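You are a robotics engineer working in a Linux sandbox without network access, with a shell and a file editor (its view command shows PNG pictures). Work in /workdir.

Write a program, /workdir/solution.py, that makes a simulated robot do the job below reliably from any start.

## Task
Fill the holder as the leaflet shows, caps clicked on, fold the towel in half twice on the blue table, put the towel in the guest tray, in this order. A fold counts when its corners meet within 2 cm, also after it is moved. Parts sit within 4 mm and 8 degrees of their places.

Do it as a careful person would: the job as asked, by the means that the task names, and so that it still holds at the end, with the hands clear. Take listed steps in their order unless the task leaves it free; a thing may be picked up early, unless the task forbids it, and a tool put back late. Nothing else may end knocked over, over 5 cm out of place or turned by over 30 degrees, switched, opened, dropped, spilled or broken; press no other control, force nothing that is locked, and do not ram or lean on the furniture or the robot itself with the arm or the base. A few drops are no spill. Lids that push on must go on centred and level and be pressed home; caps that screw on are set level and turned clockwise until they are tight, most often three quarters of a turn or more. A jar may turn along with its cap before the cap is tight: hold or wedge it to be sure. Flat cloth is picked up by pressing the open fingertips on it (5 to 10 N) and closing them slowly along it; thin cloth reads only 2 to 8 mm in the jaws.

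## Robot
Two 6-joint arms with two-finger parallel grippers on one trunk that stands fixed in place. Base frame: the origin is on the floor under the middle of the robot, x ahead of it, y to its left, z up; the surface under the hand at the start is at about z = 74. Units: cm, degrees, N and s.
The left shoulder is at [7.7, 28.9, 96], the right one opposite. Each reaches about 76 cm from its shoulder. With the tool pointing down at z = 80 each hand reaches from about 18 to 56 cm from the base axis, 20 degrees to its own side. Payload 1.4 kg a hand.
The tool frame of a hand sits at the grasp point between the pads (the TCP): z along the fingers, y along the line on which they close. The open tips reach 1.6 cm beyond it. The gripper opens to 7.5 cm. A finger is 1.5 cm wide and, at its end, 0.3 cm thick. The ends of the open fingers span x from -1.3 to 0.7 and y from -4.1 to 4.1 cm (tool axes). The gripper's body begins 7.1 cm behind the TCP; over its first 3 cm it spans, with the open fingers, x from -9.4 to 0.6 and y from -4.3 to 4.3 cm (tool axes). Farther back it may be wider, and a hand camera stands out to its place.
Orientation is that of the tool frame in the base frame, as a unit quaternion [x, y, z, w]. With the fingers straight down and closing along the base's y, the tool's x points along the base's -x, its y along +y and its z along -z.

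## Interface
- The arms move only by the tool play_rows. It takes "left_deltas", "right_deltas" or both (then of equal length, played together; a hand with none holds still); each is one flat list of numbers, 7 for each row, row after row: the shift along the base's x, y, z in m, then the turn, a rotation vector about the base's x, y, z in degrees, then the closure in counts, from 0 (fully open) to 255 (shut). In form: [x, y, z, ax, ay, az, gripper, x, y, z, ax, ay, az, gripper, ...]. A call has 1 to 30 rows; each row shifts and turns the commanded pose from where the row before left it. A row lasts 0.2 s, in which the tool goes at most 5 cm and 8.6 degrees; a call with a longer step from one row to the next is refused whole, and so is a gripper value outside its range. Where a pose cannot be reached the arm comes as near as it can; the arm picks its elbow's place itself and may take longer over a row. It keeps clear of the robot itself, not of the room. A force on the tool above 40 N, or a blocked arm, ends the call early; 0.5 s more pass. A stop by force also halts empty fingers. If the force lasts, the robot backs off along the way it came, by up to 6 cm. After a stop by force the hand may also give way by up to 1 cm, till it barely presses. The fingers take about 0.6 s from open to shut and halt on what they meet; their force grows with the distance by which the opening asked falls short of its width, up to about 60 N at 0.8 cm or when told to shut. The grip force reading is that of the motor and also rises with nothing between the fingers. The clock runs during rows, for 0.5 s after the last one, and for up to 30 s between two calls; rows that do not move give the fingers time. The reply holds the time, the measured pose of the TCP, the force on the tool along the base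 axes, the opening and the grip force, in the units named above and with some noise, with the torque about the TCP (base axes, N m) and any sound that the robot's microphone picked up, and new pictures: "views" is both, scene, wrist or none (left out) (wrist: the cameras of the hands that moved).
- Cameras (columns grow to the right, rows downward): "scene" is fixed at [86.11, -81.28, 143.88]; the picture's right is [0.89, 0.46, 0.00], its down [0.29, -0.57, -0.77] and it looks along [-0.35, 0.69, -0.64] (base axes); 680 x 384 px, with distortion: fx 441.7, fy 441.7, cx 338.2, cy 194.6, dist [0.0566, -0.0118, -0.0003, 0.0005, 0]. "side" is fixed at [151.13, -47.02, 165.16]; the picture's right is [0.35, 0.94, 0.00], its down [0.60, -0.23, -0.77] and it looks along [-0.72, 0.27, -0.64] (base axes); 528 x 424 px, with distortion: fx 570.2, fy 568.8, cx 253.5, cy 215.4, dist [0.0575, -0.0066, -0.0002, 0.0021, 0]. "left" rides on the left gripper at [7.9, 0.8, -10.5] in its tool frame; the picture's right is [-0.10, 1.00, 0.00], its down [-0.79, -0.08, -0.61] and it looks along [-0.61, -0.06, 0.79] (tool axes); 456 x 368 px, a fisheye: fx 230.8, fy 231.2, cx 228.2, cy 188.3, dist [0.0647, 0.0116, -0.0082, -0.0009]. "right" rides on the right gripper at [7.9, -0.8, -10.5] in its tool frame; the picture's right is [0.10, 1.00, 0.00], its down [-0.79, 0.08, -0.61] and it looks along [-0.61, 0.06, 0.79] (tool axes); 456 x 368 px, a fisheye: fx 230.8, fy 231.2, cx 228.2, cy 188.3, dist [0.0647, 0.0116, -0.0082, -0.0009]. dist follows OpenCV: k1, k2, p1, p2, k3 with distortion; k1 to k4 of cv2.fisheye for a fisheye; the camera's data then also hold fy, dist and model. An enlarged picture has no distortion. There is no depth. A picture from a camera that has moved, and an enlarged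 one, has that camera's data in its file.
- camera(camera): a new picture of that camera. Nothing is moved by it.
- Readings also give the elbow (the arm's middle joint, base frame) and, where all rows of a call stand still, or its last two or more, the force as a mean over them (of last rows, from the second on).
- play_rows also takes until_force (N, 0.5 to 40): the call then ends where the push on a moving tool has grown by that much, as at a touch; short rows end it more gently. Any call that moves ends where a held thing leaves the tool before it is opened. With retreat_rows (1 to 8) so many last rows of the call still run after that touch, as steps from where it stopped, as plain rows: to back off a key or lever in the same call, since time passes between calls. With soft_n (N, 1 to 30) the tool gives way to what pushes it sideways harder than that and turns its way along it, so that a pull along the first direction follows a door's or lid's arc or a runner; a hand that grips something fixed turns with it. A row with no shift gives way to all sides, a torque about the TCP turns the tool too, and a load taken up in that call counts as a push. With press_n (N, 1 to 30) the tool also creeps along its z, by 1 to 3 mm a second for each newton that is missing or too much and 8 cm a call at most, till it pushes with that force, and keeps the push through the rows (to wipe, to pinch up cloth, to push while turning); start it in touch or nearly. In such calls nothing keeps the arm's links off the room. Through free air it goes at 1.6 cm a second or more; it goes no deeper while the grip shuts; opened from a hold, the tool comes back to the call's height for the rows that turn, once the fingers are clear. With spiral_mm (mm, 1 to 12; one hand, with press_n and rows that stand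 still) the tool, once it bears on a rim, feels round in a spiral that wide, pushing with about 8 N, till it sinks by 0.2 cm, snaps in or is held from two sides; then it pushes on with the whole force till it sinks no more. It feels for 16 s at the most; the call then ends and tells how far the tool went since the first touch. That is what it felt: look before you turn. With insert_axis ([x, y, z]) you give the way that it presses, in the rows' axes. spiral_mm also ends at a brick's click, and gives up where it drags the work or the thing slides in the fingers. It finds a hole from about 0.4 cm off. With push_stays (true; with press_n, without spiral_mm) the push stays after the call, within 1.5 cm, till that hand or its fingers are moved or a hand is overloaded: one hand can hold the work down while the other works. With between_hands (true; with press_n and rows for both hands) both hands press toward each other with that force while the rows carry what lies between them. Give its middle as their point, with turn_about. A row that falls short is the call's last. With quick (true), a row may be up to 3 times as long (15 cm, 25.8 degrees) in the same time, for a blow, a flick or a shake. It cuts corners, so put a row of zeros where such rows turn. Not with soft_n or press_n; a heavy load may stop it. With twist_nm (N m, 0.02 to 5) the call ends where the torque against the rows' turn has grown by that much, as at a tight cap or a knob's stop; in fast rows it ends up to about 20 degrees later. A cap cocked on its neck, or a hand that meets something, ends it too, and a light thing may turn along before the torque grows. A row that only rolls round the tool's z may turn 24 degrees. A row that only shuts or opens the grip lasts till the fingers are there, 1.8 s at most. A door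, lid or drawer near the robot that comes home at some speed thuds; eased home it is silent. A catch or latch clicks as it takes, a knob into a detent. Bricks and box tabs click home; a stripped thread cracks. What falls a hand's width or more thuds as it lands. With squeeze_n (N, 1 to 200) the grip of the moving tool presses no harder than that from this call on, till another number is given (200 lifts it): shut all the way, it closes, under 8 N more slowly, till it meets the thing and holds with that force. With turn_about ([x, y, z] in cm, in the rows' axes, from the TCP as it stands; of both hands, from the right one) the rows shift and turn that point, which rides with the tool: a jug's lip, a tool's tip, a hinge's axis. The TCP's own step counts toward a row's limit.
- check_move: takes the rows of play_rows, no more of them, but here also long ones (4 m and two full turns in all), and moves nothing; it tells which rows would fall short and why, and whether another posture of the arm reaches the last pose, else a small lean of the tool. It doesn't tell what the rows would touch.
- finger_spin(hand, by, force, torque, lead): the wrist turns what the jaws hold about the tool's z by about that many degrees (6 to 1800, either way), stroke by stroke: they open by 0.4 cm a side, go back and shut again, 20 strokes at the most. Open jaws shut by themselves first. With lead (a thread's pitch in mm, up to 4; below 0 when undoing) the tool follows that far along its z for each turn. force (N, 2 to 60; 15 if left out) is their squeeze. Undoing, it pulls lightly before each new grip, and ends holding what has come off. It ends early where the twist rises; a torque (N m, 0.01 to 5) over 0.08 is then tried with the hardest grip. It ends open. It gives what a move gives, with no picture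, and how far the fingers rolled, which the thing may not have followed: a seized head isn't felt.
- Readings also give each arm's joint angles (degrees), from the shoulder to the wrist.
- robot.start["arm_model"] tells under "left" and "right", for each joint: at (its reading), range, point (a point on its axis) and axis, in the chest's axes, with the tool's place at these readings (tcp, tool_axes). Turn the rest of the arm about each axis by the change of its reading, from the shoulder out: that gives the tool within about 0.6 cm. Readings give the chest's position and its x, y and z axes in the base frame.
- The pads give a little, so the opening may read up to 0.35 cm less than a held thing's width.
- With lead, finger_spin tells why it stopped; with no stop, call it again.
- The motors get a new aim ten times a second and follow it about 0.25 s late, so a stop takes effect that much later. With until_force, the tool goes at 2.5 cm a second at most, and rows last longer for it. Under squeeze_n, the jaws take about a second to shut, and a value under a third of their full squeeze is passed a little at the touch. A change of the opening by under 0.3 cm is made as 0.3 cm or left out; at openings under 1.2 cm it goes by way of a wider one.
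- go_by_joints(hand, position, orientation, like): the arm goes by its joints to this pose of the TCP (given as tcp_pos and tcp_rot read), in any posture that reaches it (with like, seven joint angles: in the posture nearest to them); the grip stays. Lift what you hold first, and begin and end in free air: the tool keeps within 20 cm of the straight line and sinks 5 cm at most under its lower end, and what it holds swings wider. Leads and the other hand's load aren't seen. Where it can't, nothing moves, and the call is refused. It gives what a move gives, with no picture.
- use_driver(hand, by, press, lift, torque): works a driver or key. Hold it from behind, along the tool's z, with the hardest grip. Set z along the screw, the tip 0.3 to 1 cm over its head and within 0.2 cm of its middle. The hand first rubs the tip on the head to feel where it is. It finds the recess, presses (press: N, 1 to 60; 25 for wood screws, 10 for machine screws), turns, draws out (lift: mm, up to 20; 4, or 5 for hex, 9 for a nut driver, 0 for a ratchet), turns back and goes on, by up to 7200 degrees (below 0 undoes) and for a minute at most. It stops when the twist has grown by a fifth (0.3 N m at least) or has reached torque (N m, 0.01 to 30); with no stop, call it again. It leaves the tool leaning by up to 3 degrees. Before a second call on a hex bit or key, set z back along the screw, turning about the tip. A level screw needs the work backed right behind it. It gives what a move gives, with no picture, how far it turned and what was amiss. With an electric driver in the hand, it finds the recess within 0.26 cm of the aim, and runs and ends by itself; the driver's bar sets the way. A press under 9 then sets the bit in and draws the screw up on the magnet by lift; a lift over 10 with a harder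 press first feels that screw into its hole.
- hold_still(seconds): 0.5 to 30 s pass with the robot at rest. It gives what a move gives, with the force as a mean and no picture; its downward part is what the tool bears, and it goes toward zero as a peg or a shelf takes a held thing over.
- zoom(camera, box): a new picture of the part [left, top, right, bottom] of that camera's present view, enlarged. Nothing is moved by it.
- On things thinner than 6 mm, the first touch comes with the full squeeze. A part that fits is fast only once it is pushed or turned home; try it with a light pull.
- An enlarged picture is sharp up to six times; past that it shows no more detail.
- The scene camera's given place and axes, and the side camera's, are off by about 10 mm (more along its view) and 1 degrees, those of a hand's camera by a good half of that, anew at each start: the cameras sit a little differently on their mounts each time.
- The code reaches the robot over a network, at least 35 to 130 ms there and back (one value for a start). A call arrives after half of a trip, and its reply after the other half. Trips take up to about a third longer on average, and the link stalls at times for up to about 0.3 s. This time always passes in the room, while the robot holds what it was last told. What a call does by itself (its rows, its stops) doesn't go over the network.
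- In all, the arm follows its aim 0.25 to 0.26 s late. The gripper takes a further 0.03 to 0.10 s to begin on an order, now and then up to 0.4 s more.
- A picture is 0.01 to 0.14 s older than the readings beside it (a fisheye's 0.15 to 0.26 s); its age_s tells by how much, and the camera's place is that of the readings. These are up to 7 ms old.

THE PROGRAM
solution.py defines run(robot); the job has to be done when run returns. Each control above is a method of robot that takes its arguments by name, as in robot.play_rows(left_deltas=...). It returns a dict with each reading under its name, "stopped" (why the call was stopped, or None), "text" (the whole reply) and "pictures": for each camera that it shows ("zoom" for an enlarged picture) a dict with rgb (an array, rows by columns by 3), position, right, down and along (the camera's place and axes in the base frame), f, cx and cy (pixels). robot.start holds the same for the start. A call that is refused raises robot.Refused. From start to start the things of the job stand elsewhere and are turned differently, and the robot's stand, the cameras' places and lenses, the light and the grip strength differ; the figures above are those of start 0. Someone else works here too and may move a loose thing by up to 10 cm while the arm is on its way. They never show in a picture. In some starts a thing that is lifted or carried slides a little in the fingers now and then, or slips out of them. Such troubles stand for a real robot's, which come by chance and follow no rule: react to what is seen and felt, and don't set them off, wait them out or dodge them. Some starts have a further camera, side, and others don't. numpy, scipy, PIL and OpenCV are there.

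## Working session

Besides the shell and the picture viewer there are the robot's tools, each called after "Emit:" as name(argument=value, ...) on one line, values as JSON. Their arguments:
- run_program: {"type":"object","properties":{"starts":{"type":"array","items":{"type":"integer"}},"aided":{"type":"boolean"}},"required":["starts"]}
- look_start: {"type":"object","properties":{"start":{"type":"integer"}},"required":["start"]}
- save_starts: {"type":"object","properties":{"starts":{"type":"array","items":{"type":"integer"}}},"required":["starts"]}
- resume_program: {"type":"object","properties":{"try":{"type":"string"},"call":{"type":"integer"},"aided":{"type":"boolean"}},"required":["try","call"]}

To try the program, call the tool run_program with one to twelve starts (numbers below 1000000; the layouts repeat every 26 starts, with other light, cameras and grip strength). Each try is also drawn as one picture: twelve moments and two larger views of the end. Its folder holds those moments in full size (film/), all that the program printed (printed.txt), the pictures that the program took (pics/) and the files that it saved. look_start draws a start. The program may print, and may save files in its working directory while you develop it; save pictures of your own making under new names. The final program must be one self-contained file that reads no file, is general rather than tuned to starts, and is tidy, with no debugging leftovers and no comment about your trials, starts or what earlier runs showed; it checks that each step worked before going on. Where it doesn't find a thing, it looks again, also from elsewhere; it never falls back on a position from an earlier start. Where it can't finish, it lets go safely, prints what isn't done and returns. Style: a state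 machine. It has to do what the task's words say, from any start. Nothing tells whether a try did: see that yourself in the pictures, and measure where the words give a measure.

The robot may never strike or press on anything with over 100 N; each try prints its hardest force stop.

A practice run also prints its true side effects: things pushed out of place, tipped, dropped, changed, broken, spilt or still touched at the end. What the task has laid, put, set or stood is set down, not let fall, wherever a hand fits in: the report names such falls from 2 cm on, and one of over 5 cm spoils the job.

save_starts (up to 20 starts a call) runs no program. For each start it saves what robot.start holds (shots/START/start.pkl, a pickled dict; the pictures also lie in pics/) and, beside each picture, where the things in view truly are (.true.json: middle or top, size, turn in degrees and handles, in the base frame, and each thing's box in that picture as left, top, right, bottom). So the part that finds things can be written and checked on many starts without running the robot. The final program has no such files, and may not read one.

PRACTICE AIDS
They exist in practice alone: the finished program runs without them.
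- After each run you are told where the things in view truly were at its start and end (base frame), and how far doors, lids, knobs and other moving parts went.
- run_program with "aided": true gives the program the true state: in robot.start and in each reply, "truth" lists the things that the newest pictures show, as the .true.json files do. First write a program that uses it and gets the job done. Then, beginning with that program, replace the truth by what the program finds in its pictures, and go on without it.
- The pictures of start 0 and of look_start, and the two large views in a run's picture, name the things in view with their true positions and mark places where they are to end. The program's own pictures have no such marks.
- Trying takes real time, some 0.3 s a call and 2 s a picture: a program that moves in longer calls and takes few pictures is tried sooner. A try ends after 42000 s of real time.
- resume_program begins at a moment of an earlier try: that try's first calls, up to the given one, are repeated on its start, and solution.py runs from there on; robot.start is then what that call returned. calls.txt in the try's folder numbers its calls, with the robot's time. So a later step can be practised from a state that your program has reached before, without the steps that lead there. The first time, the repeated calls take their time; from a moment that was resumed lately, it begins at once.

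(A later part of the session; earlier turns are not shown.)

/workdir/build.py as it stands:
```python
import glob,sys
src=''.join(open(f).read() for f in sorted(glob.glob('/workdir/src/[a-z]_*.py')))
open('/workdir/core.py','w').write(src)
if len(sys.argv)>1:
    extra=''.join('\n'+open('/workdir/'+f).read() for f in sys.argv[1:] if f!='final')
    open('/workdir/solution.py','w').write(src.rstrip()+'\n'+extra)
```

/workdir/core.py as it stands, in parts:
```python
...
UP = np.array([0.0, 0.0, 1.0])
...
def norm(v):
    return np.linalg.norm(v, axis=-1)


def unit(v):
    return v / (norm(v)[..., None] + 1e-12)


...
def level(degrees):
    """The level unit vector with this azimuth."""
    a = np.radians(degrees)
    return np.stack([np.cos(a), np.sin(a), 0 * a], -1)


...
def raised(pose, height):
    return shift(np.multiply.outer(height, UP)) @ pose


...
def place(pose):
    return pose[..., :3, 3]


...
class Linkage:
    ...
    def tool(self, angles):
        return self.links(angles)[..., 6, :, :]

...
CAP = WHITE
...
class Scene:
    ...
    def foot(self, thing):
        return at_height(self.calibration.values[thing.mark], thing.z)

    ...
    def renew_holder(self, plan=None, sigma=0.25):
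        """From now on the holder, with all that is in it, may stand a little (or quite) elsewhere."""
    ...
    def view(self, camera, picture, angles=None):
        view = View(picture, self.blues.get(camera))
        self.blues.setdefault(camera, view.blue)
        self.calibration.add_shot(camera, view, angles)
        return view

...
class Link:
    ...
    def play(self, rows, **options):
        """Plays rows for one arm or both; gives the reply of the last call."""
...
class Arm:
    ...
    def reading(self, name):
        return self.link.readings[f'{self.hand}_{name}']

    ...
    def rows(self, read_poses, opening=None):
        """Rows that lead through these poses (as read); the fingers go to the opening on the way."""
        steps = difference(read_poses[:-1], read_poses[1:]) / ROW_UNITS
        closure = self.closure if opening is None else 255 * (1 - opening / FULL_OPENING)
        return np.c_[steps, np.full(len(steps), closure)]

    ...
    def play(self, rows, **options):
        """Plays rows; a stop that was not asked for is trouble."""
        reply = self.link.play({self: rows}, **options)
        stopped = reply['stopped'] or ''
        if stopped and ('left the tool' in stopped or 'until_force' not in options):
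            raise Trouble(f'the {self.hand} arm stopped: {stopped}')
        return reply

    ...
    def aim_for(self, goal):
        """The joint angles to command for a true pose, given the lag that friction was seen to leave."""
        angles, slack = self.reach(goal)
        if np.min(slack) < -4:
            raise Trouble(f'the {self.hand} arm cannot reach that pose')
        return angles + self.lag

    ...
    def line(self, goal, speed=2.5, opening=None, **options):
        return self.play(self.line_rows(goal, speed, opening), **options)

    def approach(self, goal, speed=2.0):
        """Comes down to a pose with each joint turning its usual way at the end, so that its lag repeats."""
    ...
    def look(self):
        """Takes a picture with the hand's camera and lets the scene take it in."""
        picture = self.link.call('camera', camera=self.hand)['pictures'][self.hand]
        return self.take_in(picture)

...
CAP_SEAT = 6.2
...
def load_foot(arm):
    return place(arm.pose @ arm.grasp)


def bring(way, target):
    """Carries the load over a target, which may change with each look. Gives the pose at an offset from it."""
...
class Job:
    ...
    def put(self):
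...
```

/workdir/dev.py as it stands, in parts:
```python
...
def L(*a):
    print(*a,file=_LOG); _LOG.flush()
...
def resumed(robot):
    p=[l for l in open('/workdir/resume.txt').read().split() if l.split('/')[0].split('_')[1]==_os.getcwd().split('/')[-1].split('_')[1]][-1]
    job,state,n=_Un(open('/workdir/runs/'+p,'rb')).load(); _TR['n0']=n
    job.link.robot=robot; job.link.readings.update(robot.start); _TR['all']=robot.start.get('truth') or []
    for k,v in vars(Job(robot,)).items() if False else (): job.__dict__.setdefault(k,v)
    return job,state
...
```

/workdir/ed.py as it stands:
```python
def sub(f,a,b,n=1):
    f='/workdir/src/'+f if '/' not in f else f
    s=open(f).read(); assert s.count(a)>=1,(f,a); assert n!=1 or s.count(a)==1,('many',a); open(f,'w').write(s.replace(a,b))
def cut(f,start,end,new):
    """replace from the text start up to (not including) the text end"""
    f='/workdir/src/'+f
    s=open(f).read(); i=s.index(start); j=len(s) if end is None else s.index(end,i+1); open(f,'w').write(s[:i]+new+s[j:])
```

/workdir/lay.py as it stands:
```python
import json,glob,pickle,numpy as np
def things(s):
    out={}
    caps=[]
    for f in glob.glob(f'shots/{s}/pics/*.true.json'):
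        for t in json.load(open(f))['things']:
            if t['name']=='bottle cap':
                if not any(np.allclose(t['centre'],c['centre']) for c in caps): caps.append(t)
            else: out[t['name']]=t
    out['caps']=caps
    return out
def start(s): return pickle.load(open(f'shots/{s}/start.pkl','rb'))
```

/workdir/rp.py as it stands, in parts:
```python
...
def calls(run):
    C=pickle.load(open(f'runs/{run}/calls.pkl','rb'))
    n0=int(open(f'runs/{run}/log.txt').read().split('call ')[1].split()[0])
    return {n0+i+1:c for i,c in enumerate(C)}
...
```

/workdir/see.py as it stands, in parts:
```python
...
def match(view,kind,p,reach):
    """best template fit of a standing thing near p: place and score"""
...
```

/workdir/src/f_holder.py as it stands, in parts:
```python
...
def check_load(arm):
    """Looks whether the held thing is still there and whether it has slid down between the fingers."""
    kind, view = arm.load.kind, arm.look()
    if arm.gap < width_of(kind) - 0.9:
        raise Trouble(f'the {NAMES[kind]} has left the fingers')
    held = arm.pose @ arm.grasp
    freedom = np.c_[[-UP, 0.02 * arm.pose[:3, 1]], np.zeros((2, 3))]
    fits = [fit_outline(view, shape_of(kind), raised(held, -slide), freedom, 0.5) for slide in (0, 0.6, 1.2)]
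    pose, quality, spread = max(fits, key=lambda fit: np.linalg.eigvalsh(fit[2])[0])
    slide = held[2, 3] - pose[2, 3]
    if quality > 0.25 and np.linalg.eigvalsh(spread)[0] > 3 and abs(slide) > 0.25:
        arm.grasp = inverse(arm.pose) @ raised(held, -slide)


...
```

View /workdir/v/a.png

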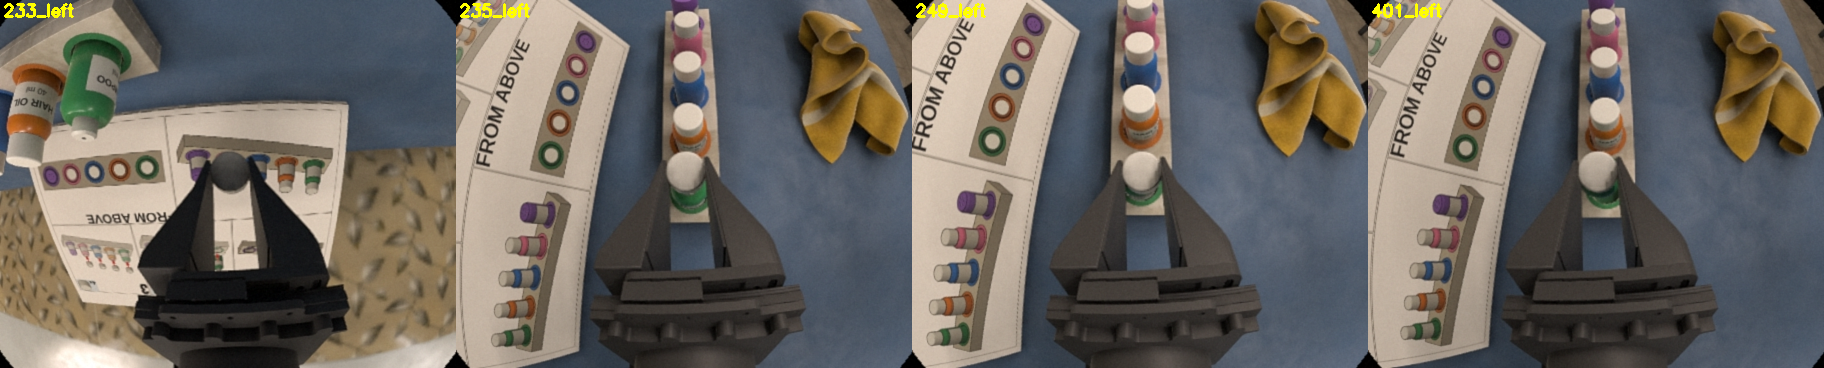

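```bash
cd /workdir && cat > e1.py <<'E'
from ed import *
sub('f_holder.py',"""    if quality > 0.25 and np.linalg.eigvalsh(spread)[0] > 3 and abs(slide) > 0.25:
""","""    plain_to_see = unit(view.eye - place(held))[2] < 0.9 and quality > 0.25 and np.linalg.eigvalsh(spread)[0] > 3
    if plain_to_see and 0.25 < abs(slide) < 1.5:
""")
E
python e1.py; python build.py; cat > s22.py <<'E'
from rp import *
import re
for run in sys.argv[1:]:
    C=calls(run); log=open(f'runs/{run}/log.txt').read().split('\n'); blk=[]
    for l in log:
        if l.startswith('   way'): blk=[l[:110]]; T0=None
        if l[:1].isdigit():
            n=int(l.split()[0]); r=C[n][2]
            if 'check_load' in l or 'fit_in>look' in l:
                kind=blk[0].split()[1]; T=[t for t in r['truth'] if 'tilt' in t]; tcp=np.array(last[blk[0].split(' slant')[0].split()[-1]+'_tcp_pos'])
                t=min((t for t in T if kind in t['name']),key=lambda t:norm(t['centre']-tcp))
                o=min((x for x in T if x is not t),key=lambda x:norm((np.array(x['centre'])-t['centre'])[:2]))
                blk.append(f"   {n} {l.split()[3][-18:]} true {t['centre']} tilt {t['tilt']} -tcp {np.array(t['centre'])-tcp} other {o['centre']} {o['tilt']}")
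            elif 'left_tcp_pos' in r: last=r
            if 'fit_in>line' in l and ' F[' in l and len(blk)<30 and int(l.split()[3])>=4: blk.append('      '+l.split('fit_in>line')[1][:50])
        if 'check_load [' in l: blk[-1]+=' | '+l.split('check_load')[1].split(' [(')[0]
        if 'does not go' in l: print(run,*blk[:16],sep='\n'); blk=blk[:1]
E
python s22.py 018_start12 018_start15 018_start19 | cut -c1-220
```

```text
018_start12
   way cap left slant 38.0 [-10.34   0.  ] [-30.77   0.  ] cost 5.9 final True at [46.14 22.68 74.  ] to [57.8
   279 up>check_load>look true [45.8, 22.6, 84.7] tilt 0 -tcp [ 0.43 -0.53 -0.45] other [57.5, -0.7, 78.4] 0 |  [0.79 0.   2.16] foot [46.14 22.62 83.96]
   281 ng>check_load>look true [58.5, -0.6, 85.5] tilt 1 -tcp [ 0.68 -0.95 -0.97] other [57.5, -0.7, 78.4] 0 |  [0.79 0.   2.16] foot [58.41 -0.83 84.95]
   283 ss_cap>fit_in>look true [58.2, -1.2, 84.6] tilt 1 -tcp [ 0.46 -1.19 -0.96] other [57.5, -0.7, 78.4] 0
       5  l [57.89 -0.12 83.72] F[ 0.5 -0.8  3.2] gap 2.
       4  l [57.2   0.27 83.46] F[-0.7  0.7  0.5] gap 2.
       7  l [58.02 -0.32 83.82] F[-0.8  0.9  3.4] gap 2.
   297 in>check_load>look true [57.5, -0.9, 84.2] tilt 2 -tcp [ 0.48 -1.25 -1.09] other [57.5, -0.7, 78.4] 0 |  [0.79 0.   2.16] foot [57.5  -0.95 83.6 ]
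   299 ss_cap>fit_in>look true [57.4, -0.8, 83.3] tilt 1 -tcp [ 0.35 -1.17 -1.  ] other [57.5, -0.7, 78.4] 0
       7  l [57.82 -0.02 83.72] F[-1.4  0.   1.5] gap 2.
       4  l [57.28  0.26 83.44] F[-1.3  0.5  0.4] gap 2.
       5  l [58.18 -0.25 83.82] F[-0.1  1.   1.7] gap 2.
   311 in>check_load>look true [57.9, -0.9, 84.8] tilt 2 -tcp [ 0.64 -1.12 -1.21] other [57.5, -0.7, 78.4] 0 |  [0.79 0.   2.16] foot [57.79 -1.04 84.33]
   313 ss_cap>fit_in>look true [57.6, -0.8, 83.8] tilt 2 -tcp [ 0.51 -1.03 -1.06] other [57.5, -0.7, 78.4] 0
       7  l [58.08  0.04 83.8 ] F[-1.3  1.4  2.1] gap 2.
       5  l [57.72 -0.28 83.73] F[0.4 0.2 1.8] gap 2.37/
018_start15
   way talc left slant 50.0 [-67.02   0.  ] [-24.98   0.  ] cost 6.7 final True at [27.26  2.77 74.  ] to [64.
   36 up>check_load>look true [27.0, 2.9, 86.9] tilt 1 -tcp [ 0.57 -0.16 -2.51] other [22.5, 15.8, 74.8] 0 |  [3.45 0.   3.39] foot [26.91  2.95 83.73]
   38 ng>check_load>look true [64.5, 2.5, 87.7] tilt 1 -tcp [ 0.8  -0.17 -2.55] other [56.2, 11.0, 75.2] 0 |  [3.45 0.   3.39] foot [64.16  2.88 84.26]
   40 bottle>fit_in>look true [64.5, 2.6, 81.5] tilt 0 -tcp [ 0.84 -0.05 -2.64] other [56.2, 11.0, 75.2] 0
       5  l [64.09  2.51 82.23] F[-0.3  0.7  0.6] gap 3.
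       5  l [63.75  2.69 82.24] F[ 0.  -1.   1.6] gap 3.
       6  l [64.24  2.38 82.24] F[-1.9  0.9  1.4] gap 3.
       5  l [63.72  2.75 89.04] F[-0.6 -0.2 -0.5] gap 3.
   52 in>check_load>look true [64.5, 2.7, 86.3] tilt 1 -tcp [ 0.78 -0.05 -2.74] other [56.2, 11.0, 75.2] 0 |  [3.45 0.   3.39] foot [64.14  2.98 83.18]
   54 bottle>fit_in>look true [64.5, 2.8, 81.0] tilt 0 -tcp [ 0.89  0.06 -2.63] other [56.2, 11.0, 75.2] 0
       5  l [63.38  2.76 82.17] F[-4.7  2.5  4.3] gap 3.
       5  l [63.08  3.07 81.71] F[ 0.1 -0.1 -0.7] gap 3.
       5  l [64.21  2.51 82.25] F[ 0.5 -1.1  0.9] gap 3.
       5  l [63.32  3.07 89.18] F[ 0.6  0.6 -0.9] gap 3.
   64 in>check_load>look true [64.1, 3.0, 86.5] tilt 1 -tcp [ 0.78 -0.07 -2.68] other [56.2, 11.0, 75.2] 0 |  [3.45 0.   3.39] foot [64.06  3.08 83.36]
   66 bottle>fit_in>look true [64.2, 3.1, 81.2] tilt 0 -tcp [ 0.86  0.12 -2.63] other [56.2, 11.0, 75.2] 0
018_start15
   way cap left slant 30.0 [-21.03   0.  ] [-23.17   0.  ] cost 5.3 final True at [37.52 17.88 74.  ] to [60.6
   188 up>check_load>look true [37.2, 18.3, 84.6] tilt 1 -tcp [ 0.44  0.03 -1.77] other [28.5, 22.2, 74.8] 0 |  [0.64 0.   2.15] foot [37.29 18.09 83.71]
   190 ng>check_load>look true [60.7, 7.2, 85.5] tilt 0 -tcp [ 0.56  0.35 -1.97] other [60.1, 7.0, 78.4] 0 |  [0.64 0.   2.15] foot [60.89  6.93 84.67]
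   192 ss_cap>fit_in>look true [60.3, 6.9, 84.5] tilt 0 -tcp [ 0.43  0.22 -2.05] other [60.1, 7.0, 78.4] 0
       6  l [60.25  6.48 84.83] F[0.1 0.1 4. ] gap 2.38/
       4  l [59.57  6.82 84.23] F[-2.   1.3  1.1] gap 2.
       7  l [60.56  6.33 84.85] F[-3.3  2.   2.9] gap 2.
   202 in>check_load>look true [60.0, 7.0, 84.5] tilt 2 -tcp [ 0.46  0.27 -1.99] other [60.1, 7.0, 78.4] 0 |  [0.64 0.   2.15] foot [60.13  6.82 83.61]
   204 ss_cap>fit_in>look true [60.2, 6.7, 84.2] tilt 1 -tcp [ 0.39  0.08 -2.05] other [60.1, 7.0, 78.4] 0
       5  l [60.41  6.37 84.84] F[0.5 0.  3. ] gap 2.38/
       6  l [59.93  6.64 84.63] F[-1.   0.1  5.3] gap 2.
       5  l [60.82  6.13 84.88] F[ 0.2 -1.4  2.5] gap 2.
   216 in>check_load>look true [60.2, 6.8, 85.0] tilt 3 -tcp [ 0.43  0.15 -2.1 ] other [60.1, 7.0, 78.4] 0 |  [0.64 0.   2.15] foot [60.37  6.68 84.25]
   218 ss_cap>fit_in>look true [60.3, 6.7, 84.6] tilt 2 -tcp [ 0.44  0.18 -1.95] other [60.1, 7.0, 78.4] 0
       5  l [60.42  6.61 84.83] F[-0.8  1.5  2.6] gap 2.
       5  l [60.18  6.27 84.79] F[ 0.6 -0.1  1.3] gap 2.
018_start19
   way cap right slant 20.0 [45.47  0.  ] [20.62  0.  ] cost 4.3 final True at [40.08  4.65 74.  ] to [ 52.68 
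   137 up>check_load>look true [39.8, 4.7, 84.4] tilt 1 -tcp [ 0.    0.6  -1.37] other [52.6, 4.1, 78.4] 0 |  [0.54 0.   2.07] foot [39.82  4.72 83.52]
   139 ng>check_load>look true [52.5, -12.5, 85.3] tilt 1 -tcp [ 0.27  0.3  -1.16] other [52.4, -12.7, 78.4] 0 |  [0.54 0.   2.07] foot [ 52.64 -12.26  84.33]
   141 ss_cap>fit_in>look true [52.6, -12.6, 84.4] tilt 0 -tcp [ 0.2   0.37 -1.24] other [52.4, -12.7, 78.4] 0
       5  r [ 52.33 -12.91  83.82] F[ 0.4 -0.8  5.4] gap
       6  r [ 52.34 -12.99  83.75] F[0.7 0.2 5.8] gap 2.
       5  r [ 52.73 -12.86  83.99] F[-0.2 -0.9  5.4] gap
   155 in>check_load>look true [52.4, -12.8, 85.2] tilt 2 -tcp [ 0.24  0.26 -1.21] other [52.5, -12.7, 78.4] 0 |  [0.54 0.   2.07] foot [ 52.56 -12.63  84.26]
   157 ss_cap>fit_in>look true [52.7, -12.7, 84.4] tilt 1 -tcp [ 0.24  0.18 -1.24] other [52.5, -12.7, 78.4] 0
       6  r [ 52.42 -12.84  83.76] F[0.1 0.5 6.8] gap 2.
       5  r [ 52.37 -12.92  84.06] F[0.5 0.6 2.3] gap 2.
       5  r [ 52.87 -12.68  83.97] F[-2.1 -0.3  3.9] gap
   167 in>check_load>look true [52.3, -12.8, 84.9] tilt 3 -tcp [ 0.25  0.19 -1.3 ] other [52.5, -12.7, 78.4] 0 |  [ 0.46 -0.    1.82] foot [ 52.41 -12.56  84.3 ]
   169 ss_cap>fit_in>look true [52.6, -12.6, 84.1] tilt 2 -tcp [ 0.25  0.26 -1.13] other [52.5, -12.7, 78.4] 0
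       5  r [ 52.54 -12.51  83.99] F[0.3 0.2 5.9] gap 2.
       5  r [ 52.47 -12.92  83.8 ] F[-0.9  0.5  1.9] gap
018_start19
   way cap left slant 30.0 [2.17 0.  ] [-33.66   0.  ] cost 5.0 final True at [53.51 31.8  74.  ] to [52.69 -1
   226 up>check_load>look true [53.4, 31.6, 84.4] tilt 1 -tcp [ 0.54 -0.17 -1.53] other [44.8, 38.9, 74.8] 0 |  [0.63 0.   2.08] foot [53.2  31.87 83.52]
   228 ng>check_load>look true [52.7, -1.4, 85.4] tilt 0 -tcp [ 0.29 -0.4  -1.69] other [52.5, -1.4, 78.4] 0 |  [0.63 0.   2.08] foot [52.83 -1.02 84.62]
   230 ss_cap>fit_in>look true [52.7, -1.4, 84.5] tilt 0 -tcp [ 0.28 -0.41 -1.73] other [52.5, -1.4, 78.4] 0
       5  l [52.71 -1.27 84.34] F[-1.4  0.5  2.6] gap 2.
       5  l [52.1  -0.95 83.83] F[ 0.2 -0.2 -0.1] gap 2.
       6  l [53.02 -1.61 84.52] F[-0.7 -0.2  2.5] gap 2.
   242 in>check_load>look true [52.3, -1.4, 84.9] tilt 4 -tcp [ 0.21 -0.39 -1.71] other [52.5, -1.4, 78.4] 0 |  [0.63 0.   2.08] foot [52.37 -1.09 83.99]
   244 ss_cap>fit_in>look true [52.7, -1.6, 84.5] tilt 3 -tcp [ 0.26 -0.53 -1.6 ] other [52.5, -1.4, 78.4] 0
       5  l [52.86 -1.29 84.39] F[0.  0.3 3.6] gap 2.38/
       5  l [52.44 -1.03 84.2 ] F[-1.3 -0.4  4.8] gap 2.
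       6  l [53.26 -1.56 84.51] F[-0.6 -0.5  4.8] gap 2.
   254 in>check_load>look true [52.6, -1.3, 84.8] tilt 5 -tcp [ 0.31 -0.41 -1.77] other [52.5, -1.4, 78.4] 0 |  [0.63 0.   2.08] foot [52.71 -0.93 84.05]
   256 ss_cap>fit_in>look true [52.7, -1.5, 84.5] tilt 4 -tcp [ 0.26 -0.42 -1.62] other [52.5, -1.4, 78.4] 0
       5  l [52.74 -1.13 84.34] F[-1.4  0.6  1.8] gap 2.
       5  l [52.65 -1.44 84.31] F[-0.2 -0.8  2.4] gap 2.
```

```bash
cd /workdir && cat > s23.py <<'E'
from rp import *
import re
def strokes(run):
    C=calls(run); log=open(f'runs/{run}/log.txt').read().split('\n'); out=[]; prev=None
    for l in log:
        m=re.match(r'\s+way (.*?) (left|right) slant (\S+) \[(.*?)\] \[(.*?)\].*to \[(.*?)\]',l)
        if m: kind=m.group(1); hand=m.group(2); h=float(m.group(5).split()[0]); tgt=np.array(m.group(6).split(),float); cur=[]; out.append((l[7:40],cur))
        if not l[:1].isdigit(): continue
        n=int(l.split()[0]); c,k,r=C[n]
        if c!='play_rows': continue
        def off(r):
            T=[t for t in r['truth'] if 'tilt' in t]; tcp=np.array(r[hand+'_tcp_pos'])
            t=min((t for t in T if kind in t['name']),key=lambda t:norm(t['centre']-tcp))
            if kind!='cap': return None
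            o=min((x for x in T if 'mini' in x['name']),key=lambda x:norm((np.array(x['centre'])-tgt)[:2]))
            d=np.array(t['centre'])-o['centre']; return np.array([d@level(h),d@level(h+90),d[2]-3.5])
        if 'fit_in>line' in l and np.sum(k[hand+'_deltas'][2::7])<-0.006:
            try:
                a,b=off(prev),off(r)
                if a is not None: cur.append((n,a,b,np.array(r[hand+'_wrist_force']),100*np.sum(k[hand+'_deltas'][2::7])))
            except Exception as e: pass
        prev=r
    return out
if __name__=='__main__':
  for run in sys.argv[1:]:
    for name,cur in strokes(run):
        if len(cur)>2:
            print(run,name)
            for s in cur[:12]: print('    ',s[0],s[1].round(1),s[2].round(1),s[3],'%.2f'%s[4])
        elif cur: print(run,name,[s[1].round(1).tolist() for s in cur])
E
python s23.py 018_start12 018_start15 018_start19 | cut -c1-220
```

```text
018_start12 cap right slant 20.0 [51.3  0. ] 
     174 [ 0.3 -0.2  1.7] [ 0.2 -0.1  0.7] [-0.3  0.7  6.2] -1.75
     179 [-0.1 -0.2  1.7] [ 0.1 -0.1  0.7] [0.5 0.  4.2] -1.65
     184 [ 0.5 -0.2  1.4] [ 0.6 -0.1  1. ] [0.2 0.  4.6] -1.42
     190 [ 0.1 -0.   1.2] [0.3 0.  0.8] [-1.6 -0.7  1.2] -1.31
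     195 [-0.3 -0.   1.5] [-0.1  0.   0.1] [-0.2  0.8 -0.4] -1.56
018_start12 cap right slant 30.0 [39.05  0.  
     216 [ 0.2 -0.1  1.6] [ 0.2 -0.1  0.8] [-2.6 -1.   5.5] -1.63
     219 [-0.  -0.1  1.1] [ 0.2 -0.1  0.7] [0.7 1.1 2.3] -1.10
     222 [ 0.4 -0.1  1.6] [ 0.8 -0.1  1. ] [-2.2 -0.7  2.8] -1.59
     228 [ 0.2 -0.1  1.4] [0.2 0.  0.8] [-1.4 -1.4  6. ] -1.41
     231 [-0.3  0.   1.2] [0.  0.  0.3] [-1.3 -0.5  0.3] -1.21
018_start12 cap right slant 38.0 [49.8  0. ]  [[0.0, -0.1, 1.5], [-0.3, 0.0, 1.2]]
018_start12 cap left slant 38.0 [-10.34   0. 
     287 [ 0.1 -0.1  1.1] [ 0.5 -0.1  0.9] [ 0.5 -0.8  3.2] -1.36
     292 [-0.3 -0.1  1. ] [ 0.1 -0.2  0.8] [-0.7  0.7  0.5] -1.20
     295 [ 0.5 -0.1  1.6] [ 1.  -0.1  1. ] [-0.8  0.9  3.4] -1.89
     301 [ 0.5 -0.1  1.9] [ 0.7 -0.   1. ] [-1.4  0.   1.5] -2.11
     304 [-0.3 -0.2  1. ] [ 0.1 -0.   0.7] [-1.3  0.5  0.4] -1.16
     309 [1.  0.  0.9] [1.3 0.  1. ] [-0.1  1.   1.7] -1.27
     315 [0.4 0.1 1.8] [0.8 0.1 1. ] [-1.3  1.4  2.1] -2.00
     318 [ 0.3 -0.2  1.3] [ 0.7 -0.2  0.9] [0.4 0.2 1.8] -1.41
     323 [-0.5 -0.4  1.6] [ 0.  -0.2  0.9] [ 0.8 -0.1  1.7] -1.68
     332 [ 0.5 -0.2  1.5] [ 0.7 -0.   1. ] [ 0.1 -0.4  1.6] -1.66
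     335 [0.1 0.1 1.4] [ 0.1 -0.   0.1] [-0.4  0.8  1.6] -1.54
018_start15 cap left slant 30.0 [-21.03   0. 
     194 [ 0.2 -0.   1.4] [0.5 0.  0.9] [0.1 0.1 4. ] -1.54
     197 [-0.1 -0.   0.8] [-0.1 -0.   0.4] [-2.   1.3  1.1] -0.93
     200 [ 0.6 -0.1  2. ] [ 0.9 -0.1  1. ] [-3.3  2.   2.9] -2.06
     206 [ 0.3 -0.2  1.2] [ 0.8 -0.2  0.9] [0.5 0.  3. ] -1.21
     209 [-0.1 -0.2  1.6] [ 0.2 -0.   0.8] [-1.   0.1  5.3] -1.60
     214 [ 0.8 -0.   1.3] [ 1.2 -0.2  0.9] [ 0.2 -1.4  2.5] -1.38
     220 [0.2 0.1 1.2] [0.5 0.  0.9] [-0.8  1.5  2.6] -1.28
     223 [ 0.2 -0.4  1.2] [ 0.7 -0.2  1. ] [ 0.6 -0.1  1.3] -1.30
     226 [-0.4 -0.2  1.5] [ 0.1 -0.1  0.7] [-0.8  0.7  2.1] -1.62
     237 [ 0.1 -0.1  1.5] [ 0.1 -0.1  0.2] [0.  0.1 1.2] -1.59
018_start15 cap left slant 20.0 [-49.85   0.  [[0.3, -0.2, 1.4], [-0.2, -0.1, 1.3]]
018_start15 cap left slant 10.0 [77.78  0.  ] [[-0.1, -0.0, 1.6]]
018_start15 cap left slant 0.0 [-71.25   0.   [[0.2, 0.1, 1.7]]
018_start19 cap right slant 20.0 [45.47  0.  
     145 [ 0.2 -0.2  1.6] [ 0.1 -0.   0.8] [ 0.4 -0.8  5.4] -1.49
     150 [-0.1  0.   1.8] [ 0.1 -0.   0.7] [0.7 0.2 5.8] -1.69
     153 [ 0.3 -0.1  1.4] [ 0.5 -0.1  1. ] [-0.2 -0.9  5.4] -1.29
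     159 [0.  0.1 1.6] [0.1 0.1 0.7] [0.1 0.5 6.8] -1.53
     162 [-0.4 -0.   1.5] [-0.2 -0.2  0.9] [0.5 0.6 2.3] -1.44
     165 [ 0.6 -0.   1.5] [ 0.6 -0.1  1. ] [-2.1 -0.3  3.9] -1.51
     171 [0.1 0.3 1.2] [0.3 0.2 1. ] [0.3 0.2 5.9] -1.46
     174 [0.  0.1 1.1] [0.3 0.1 0.8] [-0.9  0.5  1.9] -1.25
     177 [-0.6  0.1  1.4] [-0.2 -0.   0.9] [0.4 0.5 4.4] -1.59
     188 [0.2 0.2 1.3] [0.1 0.1 0.1] [-0.6  0.   3. ] -1.51
018_start19 cap left slant 38.0 [-16.78   0.  [[0.1, -0.1, 1.6]]
018_start19 cap left slant 30.0 [2.17 0.  ] [
     234 [-0.1  0.   1.1] [ 0.4 -0.   0.8] [-1.4  0.5  2.6] -1.24
     237 [-0.2 -0.   1.2] [-0.1  0.   0.3] [ 0.2 -0.2 -0.1] -1.34
     240 [ 0.3 -0.1  1.6] [ 0.8 -0.1  0.9] [-0.7 -0.2  2.5] -1.71
     246 [0.2 0.  1.3] [0.4 0.1 0.8] [0.  0.3 3.6] -1.40
     249 [-0.3  0.1  1.3] [0.2 0.  0.8] [-1.3 -0.4  4.8] -1.34
     252 [0.7 0.1 1.5] [0.9 0.1 0.9] [-0.6 -0.5  4.8] -1.65
     260 [-0.1  0.2  1.1] [0.4 0.1 0.9] [-1.4  0.6  1.8] -1.25
     265 [-0.  -0.1  1.2] [ 0.4 -0.   0.7] [-0.2 -0.8  2.4] -1.43
     268 [-0.7  0.   1. ] [-0.5  0.   1. ] [-0.5  0.3  4.5] -1.21
     277 [0.2 0.  1.6] [ 0.4 -0.   0.7] [0.5 0.5 2. ] -1.57
     280 [-0.3  0.1  1.3] [0.  0.  0.4] [ 0.4 -0.2 -0.3] -1.28
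018_start19 cap left slant 20.0 [13.13  0.  ] [[0.1, 0.0, 1.5], [-0.2, 0.1, 1.7]]
```

```bash
cd /workdir && cat > x1.py <<'E'
def true_off(arm,tgt,h):
    T=[t for t in _TR['all'] if 'tilt' in t]; tcp=place(arm.pose)
    t=min((t for t in T if 'cap' in t['name']),key=lambda t:norm(t['centre']-tcp))
    o=min((x for x in T if 'mini' in x['name']),key=lambda x:norm((np.array(x['centre'])-tgt)[:2]))
    d=np.array(t['centre'])-o['centre']; return np.array([d@level(h),d@level(h+90),d[2]-3.5]).round(1).tolist(),t['tilt']
def main(robot):
    job,state=resumed(robot); way=job.way; arm=way.arm; sc=job.scene; bottle=job.target(CAP)[1]
    target=lambda:sc.foot(bottle)+CAP_SEAT*UP; depth=1.0; h=way.put[0]
    over=bring(way,target); A,S=level(h),level(h+90)
    for ea,es in [(0,0),(0.3,0),(-0.3,0),(0,0.25),(0,-0.25),(0.3,0.25),(-0.3,-0.25),(0.55,0),(-0.55,0),(0,0.45),(0,0)]:
        c=A*(ea-0.3)+S*es
        arm.lag=np.zeros(6)
        arm.approach(over(c+(depth+1.5)*UP)); arm.look()
        arm.approach(over(c+(depth+0.6)*UP),0.7); rec=[true_off(arm,target(),h)[0]]
        low=c+(depth-1.1)*UP
        arm.line(over(low),0.4)
        for k in range(9):
            z=load_foot(arm)[2]-target()[2]; rec.append((round(z,2),*true_off(arm,target(),h),round(arm.reading('wrist_force')[2])))
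            if z<(0.3 if k else 0.15) or k==8: break
            a=np.radians(np.arange(1,7)*45+270*k); r=0.3+0.1*k+0.1*np.arange(1,7)/6
            goals=np.array([over(low+A*rr*np.cos(aa)*-1+S*0.75*rr*np.sin(aa)) for aa,rr in zip(a,r)])
            arm.play(arm.rows(np.concatenate([[arm.command],arm.linkage.tool(arm.aim_for(goals))])))
        L('TRIAL',(ea,es),*rec); sc.renew_holder(sigma=0.15)
        if job.link.snaps>SN[0] if SN else SN.append(job.link.snaps): break
        arm.line(raised(arm.pose,0.3)); arm.line(raised(arm.pose,3))
SN=[]
E
python build.py dev.py x1.py; for s in 12 15 19; do grep -E "^== put|way cap" runs/018_start$s/log.txt | tail -9 | cut -c1-50 | tr '\n' ';'; echo; done
```

```text
   way cap right slant 20.0 [51.3  0. ] [13.32  0.;== put call 166 real 312;   way cap right slant 30.0 [39.05  0.  ] [19.  0.;== put call 210 real 409;   way cap right slant 38.0 [49.8  0. ] [24.4  0. ;== put call 248 real 493;   way cap left slant 38.0 [-10.34   0.  ] [-30.77;== put call 279 real 566;== put call 326 real 683;
   way cap left slant 30.0 [-21.03   0.  ] [-23.17;== put call 188 real 357;== put call 229 real 462;   way cap left slant 20.0 [-49.85   0.  ] [-20.91;== put call 252 real 506;   way cap left slant 10.0 [77.78  0.  ] [-18.24  ;== put call 279 real 566;   way cap left slant 0.0 [-71.25   0.  ] [-44.95 ;== put call 303 real 622;
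== put call 137 real 264;== put call 180 real 374;   way cap left slant 38.0 [-16.78   0.  ] [-38.1 ;== put call 205 real 427;   way cap left slant 30.0 [2.17 0.  ] [-33.66   0;== put call 226 real 479;== put call 271 real 583;   way cap left slant 20.0 [13.13  0.  ] [-28.72  ;== put call 295 real 639;
```

```bash
cd /workdir && printf "018_start12/snap/279.pkl\n018_start19/snap/137.pkl\n" > resume.txt
```

```text
(no output)
```

Emit:
resume_program(try="018_start12", call=279, aided=true)

```text
start 12: the program ran to its end; ended at 591 s after 122 calls; force stops 0; side effects: gs cap2 is still touched; picture: runs/021_start12/film.png
truly, at the start (base frame, cm): mini shampoo bottle middle [34.0, 12.3, 77.6], turned -83.0 degrees; mini hair oil bottle middle [62.5, 10.0, 77.6], turned -25.0 degrees; mini body wash bottle middle [35.3, 3.7, 77.6], turned -104.0 degrees; mini lotion bottle middle [36.1, 24.2, 77.6], turned 137.0 degrees; talc shaker middle [65.4, 26.3, 77.3], turned -29.0 degrees; bottle cap middle [44.5, 16.1, 74.8], turned -129.0 degrees; bottle cap middle [39.1, 11.9, 74.8], turned -66.0 degrees; bottle cap middle [45.8, 22.8, 74.8], turned -29.0 degrees; bottle cap middle [51.4, 7.2, 74.8], turned 155.0 degrees; towel middle [40.3, -18.8, 76.5], its own corners [[37.4, -9.5, 74.3], [36.5, -22.6, 74.3], [43.6, -33.7, 77.6], [44.5, -9.0, 74.3]], 25% lying open; blue table top [59.0, -12.0, 74.0], turned -90.0 degrees; tray top [55.1, -38.5, 74.5], turned -92.0 degrees; bottle holder middle [57.5, -12.0, 75.2], turned -90.0 degrees; guest tray middle [55.1, -38.5, 75.4], turned -92.0 degrees
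truly, at the end (base frame, cm): mini shampoo bottle middle [57.5, -0.8, 78.4], turned -62.0 degrees; mini hair oil bottle middle [57.4, -6.5, 78.4], turned -41.0 degrees; mini body wash bottle middle [57.4, -12.0, 78.4], turned -74.0 degrees; mini lotion bottle middle [57.5, -17.6, 78.4], turned 74.0 degrees; talc shaker middle [57.5, -23.3, 78.1], turned -52.0 degrees; bottle cap middle [57.4, -6.5, 81.9], turned -155.0 degrees; bottle cap middle [57.5, -17.6, 81.9], turned -104.0 degrees; bottle cap middle [57.7, -1.0, 84.0], turned -49.0 degrees; bottle cap middle [57.4, -12.0, 81.9], turned 136.0 degrees; towel middle [40.3, -18.8, 76.5], its own corners [[37.4, -9.5, 74.3], [36.5, -22.6, 74.3], [43.6, -33.7, 77.6], [44.5, -9.0, 74.3]], 25% lying open; blue table top [59.0, -12.0, 74.0], turned -90.0 degrees; tray top [55.1, -38.5, 74.5], turned -92.0 degrees; bottle holder middle [57.5, -12.0, 75.2], turned -90.0 degrees; leaflet middle [82.1, -22.3, 87.3], turned -94.0 degrees; guest tray middle [55.1, -38.5, 75.4], turned -92.0 degrees
```

Emit:
resume_program(try="018_start19", call=137, aided=true)

```text
start 19: the program ran to its end; ended at 360 s after 112 calls; force stops 0; side effects: gs cap2 is still touched; picture: runs/022_start19/film.png
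truly, at the start (base frame, cm): mini shampoo bottle middle [38.2, 21.0, 77.6], turned 176.0 degrees; mini hair oil bottle middle [31.6, 27.9, 77.6], turned 53.0 degrees; mini body wash bottle middle [38.9, 13.9, 77.6], turned 165.0 degrees; mini lotion bottle middle [45.4, 1.2, 77.6], turned 135.0 degrees; talc shaker middle [25.4, 0.7, 77.3], turned -65.0 degrees; bottle cap middle [44.8, 38.9, 74.8], turned -68.0 degrees; bottle cap middle [53.7, 31.5, 74.8], turned -56.0 degrees; bottle cap middle [39.9, 4.5, 74.8], turned -173.0 degrees; bottle cap middle [48.1, 17.1, 74.8], turned 27.0 degrees; towel middle [36.4, -15.7, 76.4], its own corners [[36.6, -6.3, 74.3], [31.8, -19.5, 74.3], [31.2, -15.8, 79.2], [45.1, -7.5, 74.3]], 21% lying open; blue table top [54.0, -7.0, 74.0], turned -90.0 degrees; tray top [39.1, -34.6, 74.5], turned -94.0 degrees; bottle holder middle [52.5, -7.0, 75.2], turned -90.0 degrees; guest tray middle [39.1, -34.6, 75.4], turned -94.0 degrees; leaflet middle [73.7, -8.8, 87.3], turned -94.0 degrees
truly, at the end (base frame, cm): mini shampoo bottle middle [52.6, 4.1, 78.4], turned 148.0 degrees; mini hair oil bottle middle [52.5, -1.4, 78.4], turned 38.0 degrees; mini body wash bottle middle [52.4, -6.9, 78.4], turned -177.0 degrees; mini lotion bottle middle [52.4, -12.5, 78.4], turned 162.0 degrees; talc shaker middle [52.6, -18.2, 78.1], turned -108.0 degrees; bottle cap middle [44.8, 38.9, 74.8], turned -68.0 degrees; bottle cap middle [53.7, 31.5, 74.8], turned -56.0 degrees; bottle cap middle [52.3, -12.7, 84.1], turned 158.0 degrees; bottle cap middle [48.1, 17.1, 74.8], turned 27.0 degrees; towel middle [36.4, -15.7, 76.4], its own corners [[36.6, -6.3, 74.3], [31.8, -19.5, 74.3], [31.2, -15.8, 79.2], [45.1, -7.5, 74.3]],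 21% lying open; blue table top [54.0, -7.0, 74.0], turned -90.0 degrees; tray top [39.1, -34.6, 74.5], turned -94.0 degrees; bottle holder middle [52.5, -7.0, 75.2], turned -90.0 degrees; leaflet middle [73.7, -8.8, 87.3], turned -94.0 degrees; guest tray middle [39.1, -34.6, 75.4], turned -94.0 degrees
```

```bash
cd /workdir && grep -h -E "TRIAL|snap$|Error|TROUBLE" runs/021_start12/log.txt runs/022_start19/log.txt | sed 's/np.float64//g; s/, /,/g' | cut -c1-330
```

```text
TRIAL (0,0) [-0.2,-0.2,1.5] (1.02,[0.2,-0.3,1.0],2,0) (1.1,[0.4,-0.2,0.9],2,3) (0.35,[0.3,-0.1,0.1],1,1) (0.19,[-0.1,-0.1,0.1],1,0)
TRIAL (0.3,0) [0.2,-0.1,1.5] (0.22,[0.1,-0.1,0.1],0,1) (0.37,[0.2,0.0,0.2],1,2) (0.5,[0.3,0.1,0.2],0,1) (0.25,[0.1,0.1,0.1],0,2)
TRIAL (-0.3,0) [-0.6,-0.5,1.2] (1.04,[-0.2,-0.5,1.0],2,2) (1.11,[-0.1,-0.5,0.9],2,3) (1.15,[0.3,-0.4,1.0],1,0) (1.07,[0.1,-0.3,0.9],2,2) (1.11,[-0.1,-0.4,1.0],3,2) (1.12,[0.2,-0.5,1.0],2,3) (1.28,[0.5,-0.2,1.0],1,4) (1.09,[0.1,-0.2,0.9],2,2) (1.01,[-0.6,-0.5,0.9],3,2)
TRIAL (0,0.25) [-0.2,0.3,1.3] (0.25,[-0.1,0.0,0.1],0,0) (0.22,[0.1,0.1,0.1],0,2)
TRIAL (0,-0.25) [-0.1,-0.5,1.4] (1.1,[0.3,-0.5,1.0],1,3) (1.22,[0.4,-0.6,1.0],2,3) (1.28,[0.7,-0.5,1.0],2,2) (1.02,[0.3,-0.5,1.0],1,3) (1.02,[0.2,-0.5,1.0],2,2) (1.13,[0.3,-0.4,0.9],2,2) (0.58,[0.6,-0.0,0.2],0,1) (0.18,[-0.1,0.1,0.1],0,0)
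TRIAL (0.3,0.25) [-0.1,0.1,1.4] (1.09,[0.3,0.2,0.9],0,1) (1.27,[0.6,0.2,1.0],1,2) (0.53,[0.5,0.2,0.1],1,0) (0.33,[0.1,0.2,0.1],1,-1) (0.19,[-0.1,0.2,0.1],0,1)
TRIAL (-0.3,-0.25) [-0.8,-0.5,1.1] (1.01,[-0.2,-0.3,1.0],0,1) (1.03,[0.5,-0.3,1.0],1,2) (1.14,[0.5,-0.1,1.0],1,1) (0.74,[0.1,-0.1,0.7],0,0) (0.22,[-0.2,-0.1,0.1],0,0)
TRIAL (0.55,0) [0.5,-0.1,1.3] (1.08,[0.9,-0.1,0.9],0,1) (1.09,[1.3,-0.0,1.0],1,3) (1.1,[1.3,0.1,1.0],0,2) (1.06,[0.7,0.0,0.9],1,2) (1.04,[0.9,0.1,1.0],0,3) (1.13,[0.7,-0.0,0.9],2,4) (0.56,[0.8,0.1,0.2],4,2) (0.24,[0.3,0.2,0.1],4,0)
TRIAL (-0.55,0) [-1.1,-0.2,1.2] (1.03,[-0.5,-0.2,1.0],3,0) (1.12,[-0.2,-0.2,1.0],2,2) (1.17,[-0.1,-0.2,0.9],2,1) (1.02,[-0.5,-0.2,0.9],2,1) (0.94,[-0.6,-0.2,1.0],2,1) (1.08,[-0.3,-0.2,1.0],2,2) (1.06,[0.9,0.1,0.9],3,1) (0.34,[-0.3,0.2,0.3],4,0) (0.39,[-0.6,-0.2,0.2],3,0)
TRIAL (0,0.45) [0.0,0.1,1.4] (1.0,[0.3,0.2,1.0],3,2) (1.07,[0.5,0.3,0.9],2,2) (1.11,[0.7,0.3,0.9],3,2) (1.01,[0.4,0.3,0.9],2,0) (1.05,[0.3,0.3,1.0],2,2) (1.04,[0.6,0.2,0.9],2,1) (1.15,[1.0,0.4,1.0],3,2) (0.98,[0.4,0.5,1.0],2,1) (0.3,[-0.5,-0.1,0.2],2,0)
TRIAL (0,0) [-0.1,0.0,1.8] (0.15,[0.1,0.1,0.1],3,1) (0.27,[0.2,0.1,0.0],3,2)
TRIAL (0,0) [-0.1,0.0,1.8] (-0.0,[0.0,0.0,0.1],1,1)
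TRIAL (0.3,0) [0.2,0.0,1.8] (0.77,[0.3,-0.0,0.9],1,6) (0.82,[0.3,-0.0,0.9],1,6) (0.79,[0.4,-0.0,0.8],1,4) (0.66,[0.1,0.1,0.7],1,2) (0.07,[-0.1,0.0,0.1],0,2)
TRIAL (-0.3,0) [-0.4,0.1,1.6] (0.91,[-0.1,0.1,0.9],0,2) (0.2,[-0.1,0.0,0.1],3,1)
TRIAL (0,0.25) [-0.1,0.4,1.8] (0.98,[0.2,0.3,1.0],1,3) (0.98,[0.1,0.3,1.0],1,5) (1.0,[0.2,0.2,1.0],2,4) (0.92,[0.1,0.3,0.9],2,2) (0.94,[-0.1,0.1,0.9],1,5) (0.99,[0.3,0.1,0.8],1,4) (1.05,[0.6,0.3,0.9],2,2) (0.94,[0.1,0.4,0.9],2,3) (0.18,[-0.2,0.1,0.1],1,2)
TRIAL (0,-0.25) [-0.2,-0.2,1.7] (0.69,[0.1,-0.0,0.7],2,3) (0.14,[0.1,-0.0,0.1],2,3)
TRIAL (0.3,0.25) [-0.2,0.4,1.4] (1.11,[0.5,0.4,1.0],1,3) (0.98,[0.3,0.2,0.9],2,4) (0.96,[0.4,0.2,0.8],2,2) (0.24,[0.2,0.2,0.1],3,0)
TRIAL (-0.3,-0.25) [-0.5,-0.2,1.7] (1.05,[-0.2,-0.2,1.0],1,5) (1.07,[-0.2,-0.2,0.9],1,4) (1.07,[-0.1,-0.3,0.9],2,3) (0.99,[-0.3,-0.2,0.9],1,3) (0.95,[-0.5,-0.4,1.0],1,4) (1.11,[-0.0,-0.3,1.0],1,5) (1.04,[0.2,-0.2,0.9],2,4) (0.98,[-0.2,-0.2,0.9],1,2) (0.95,[-0.4,-0.3,0.9],1,4)
TRIAL (0.55,0) [0.4,0.0,1.6] (0.77,[0.4,0.1,0.8],3,6) (0.84,[0.4,0.2,0.9],3,5) (0.83,[0.6,0.1,0.8],3,2) (0.12,[0.2,0.2,0.1],3,2)
TRIAL (-0.55,0) [-0.7,0.2,1.5] (1.02,[-0.3,0.1,0.9],1,4) (1.05,[-0.3,0.1,0.9],1,5) (1.03,[-0.3,0.1,0.9],1,4) (0.95,[-0.5,0.2,1.0],2,3) (0.97,[-0.7,0.2,1.0],1,4) (1.03,[-0.3,0.0,0.9],1,4) (1.06,[-0.1,0.3,0.9],2,4) (1.03,[-0.5,0.2,1.0],1,3) (0.96,[-0.7,0.2,1.0],1,4)
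TRIAL (0,0.45) [-0.2,0.7,1.7] (1.0,[-0.0,0.5,0.9],2,4) (1.04,[0.1,0.5,1.0],2,4) (1.03,[0.2,0.7,0.9],1,4) (0.92,[-0.1,0.7,1.0],2,4) (0.95,[-0.1,0.6,1.0],1,5) (1.01,[0.0,0.4,1.0],1,4) (1.03,[0.3,0.6,0.9],2,3) (0.91,[-0.2,0.7,1.0],2,4) (0.92,[-0.2,0.6,1.0],0,3)
TRIAL (0,0) [-0.2,0.1,1.8] (0.07,[0.0,0.0,0.1],2,2)
```

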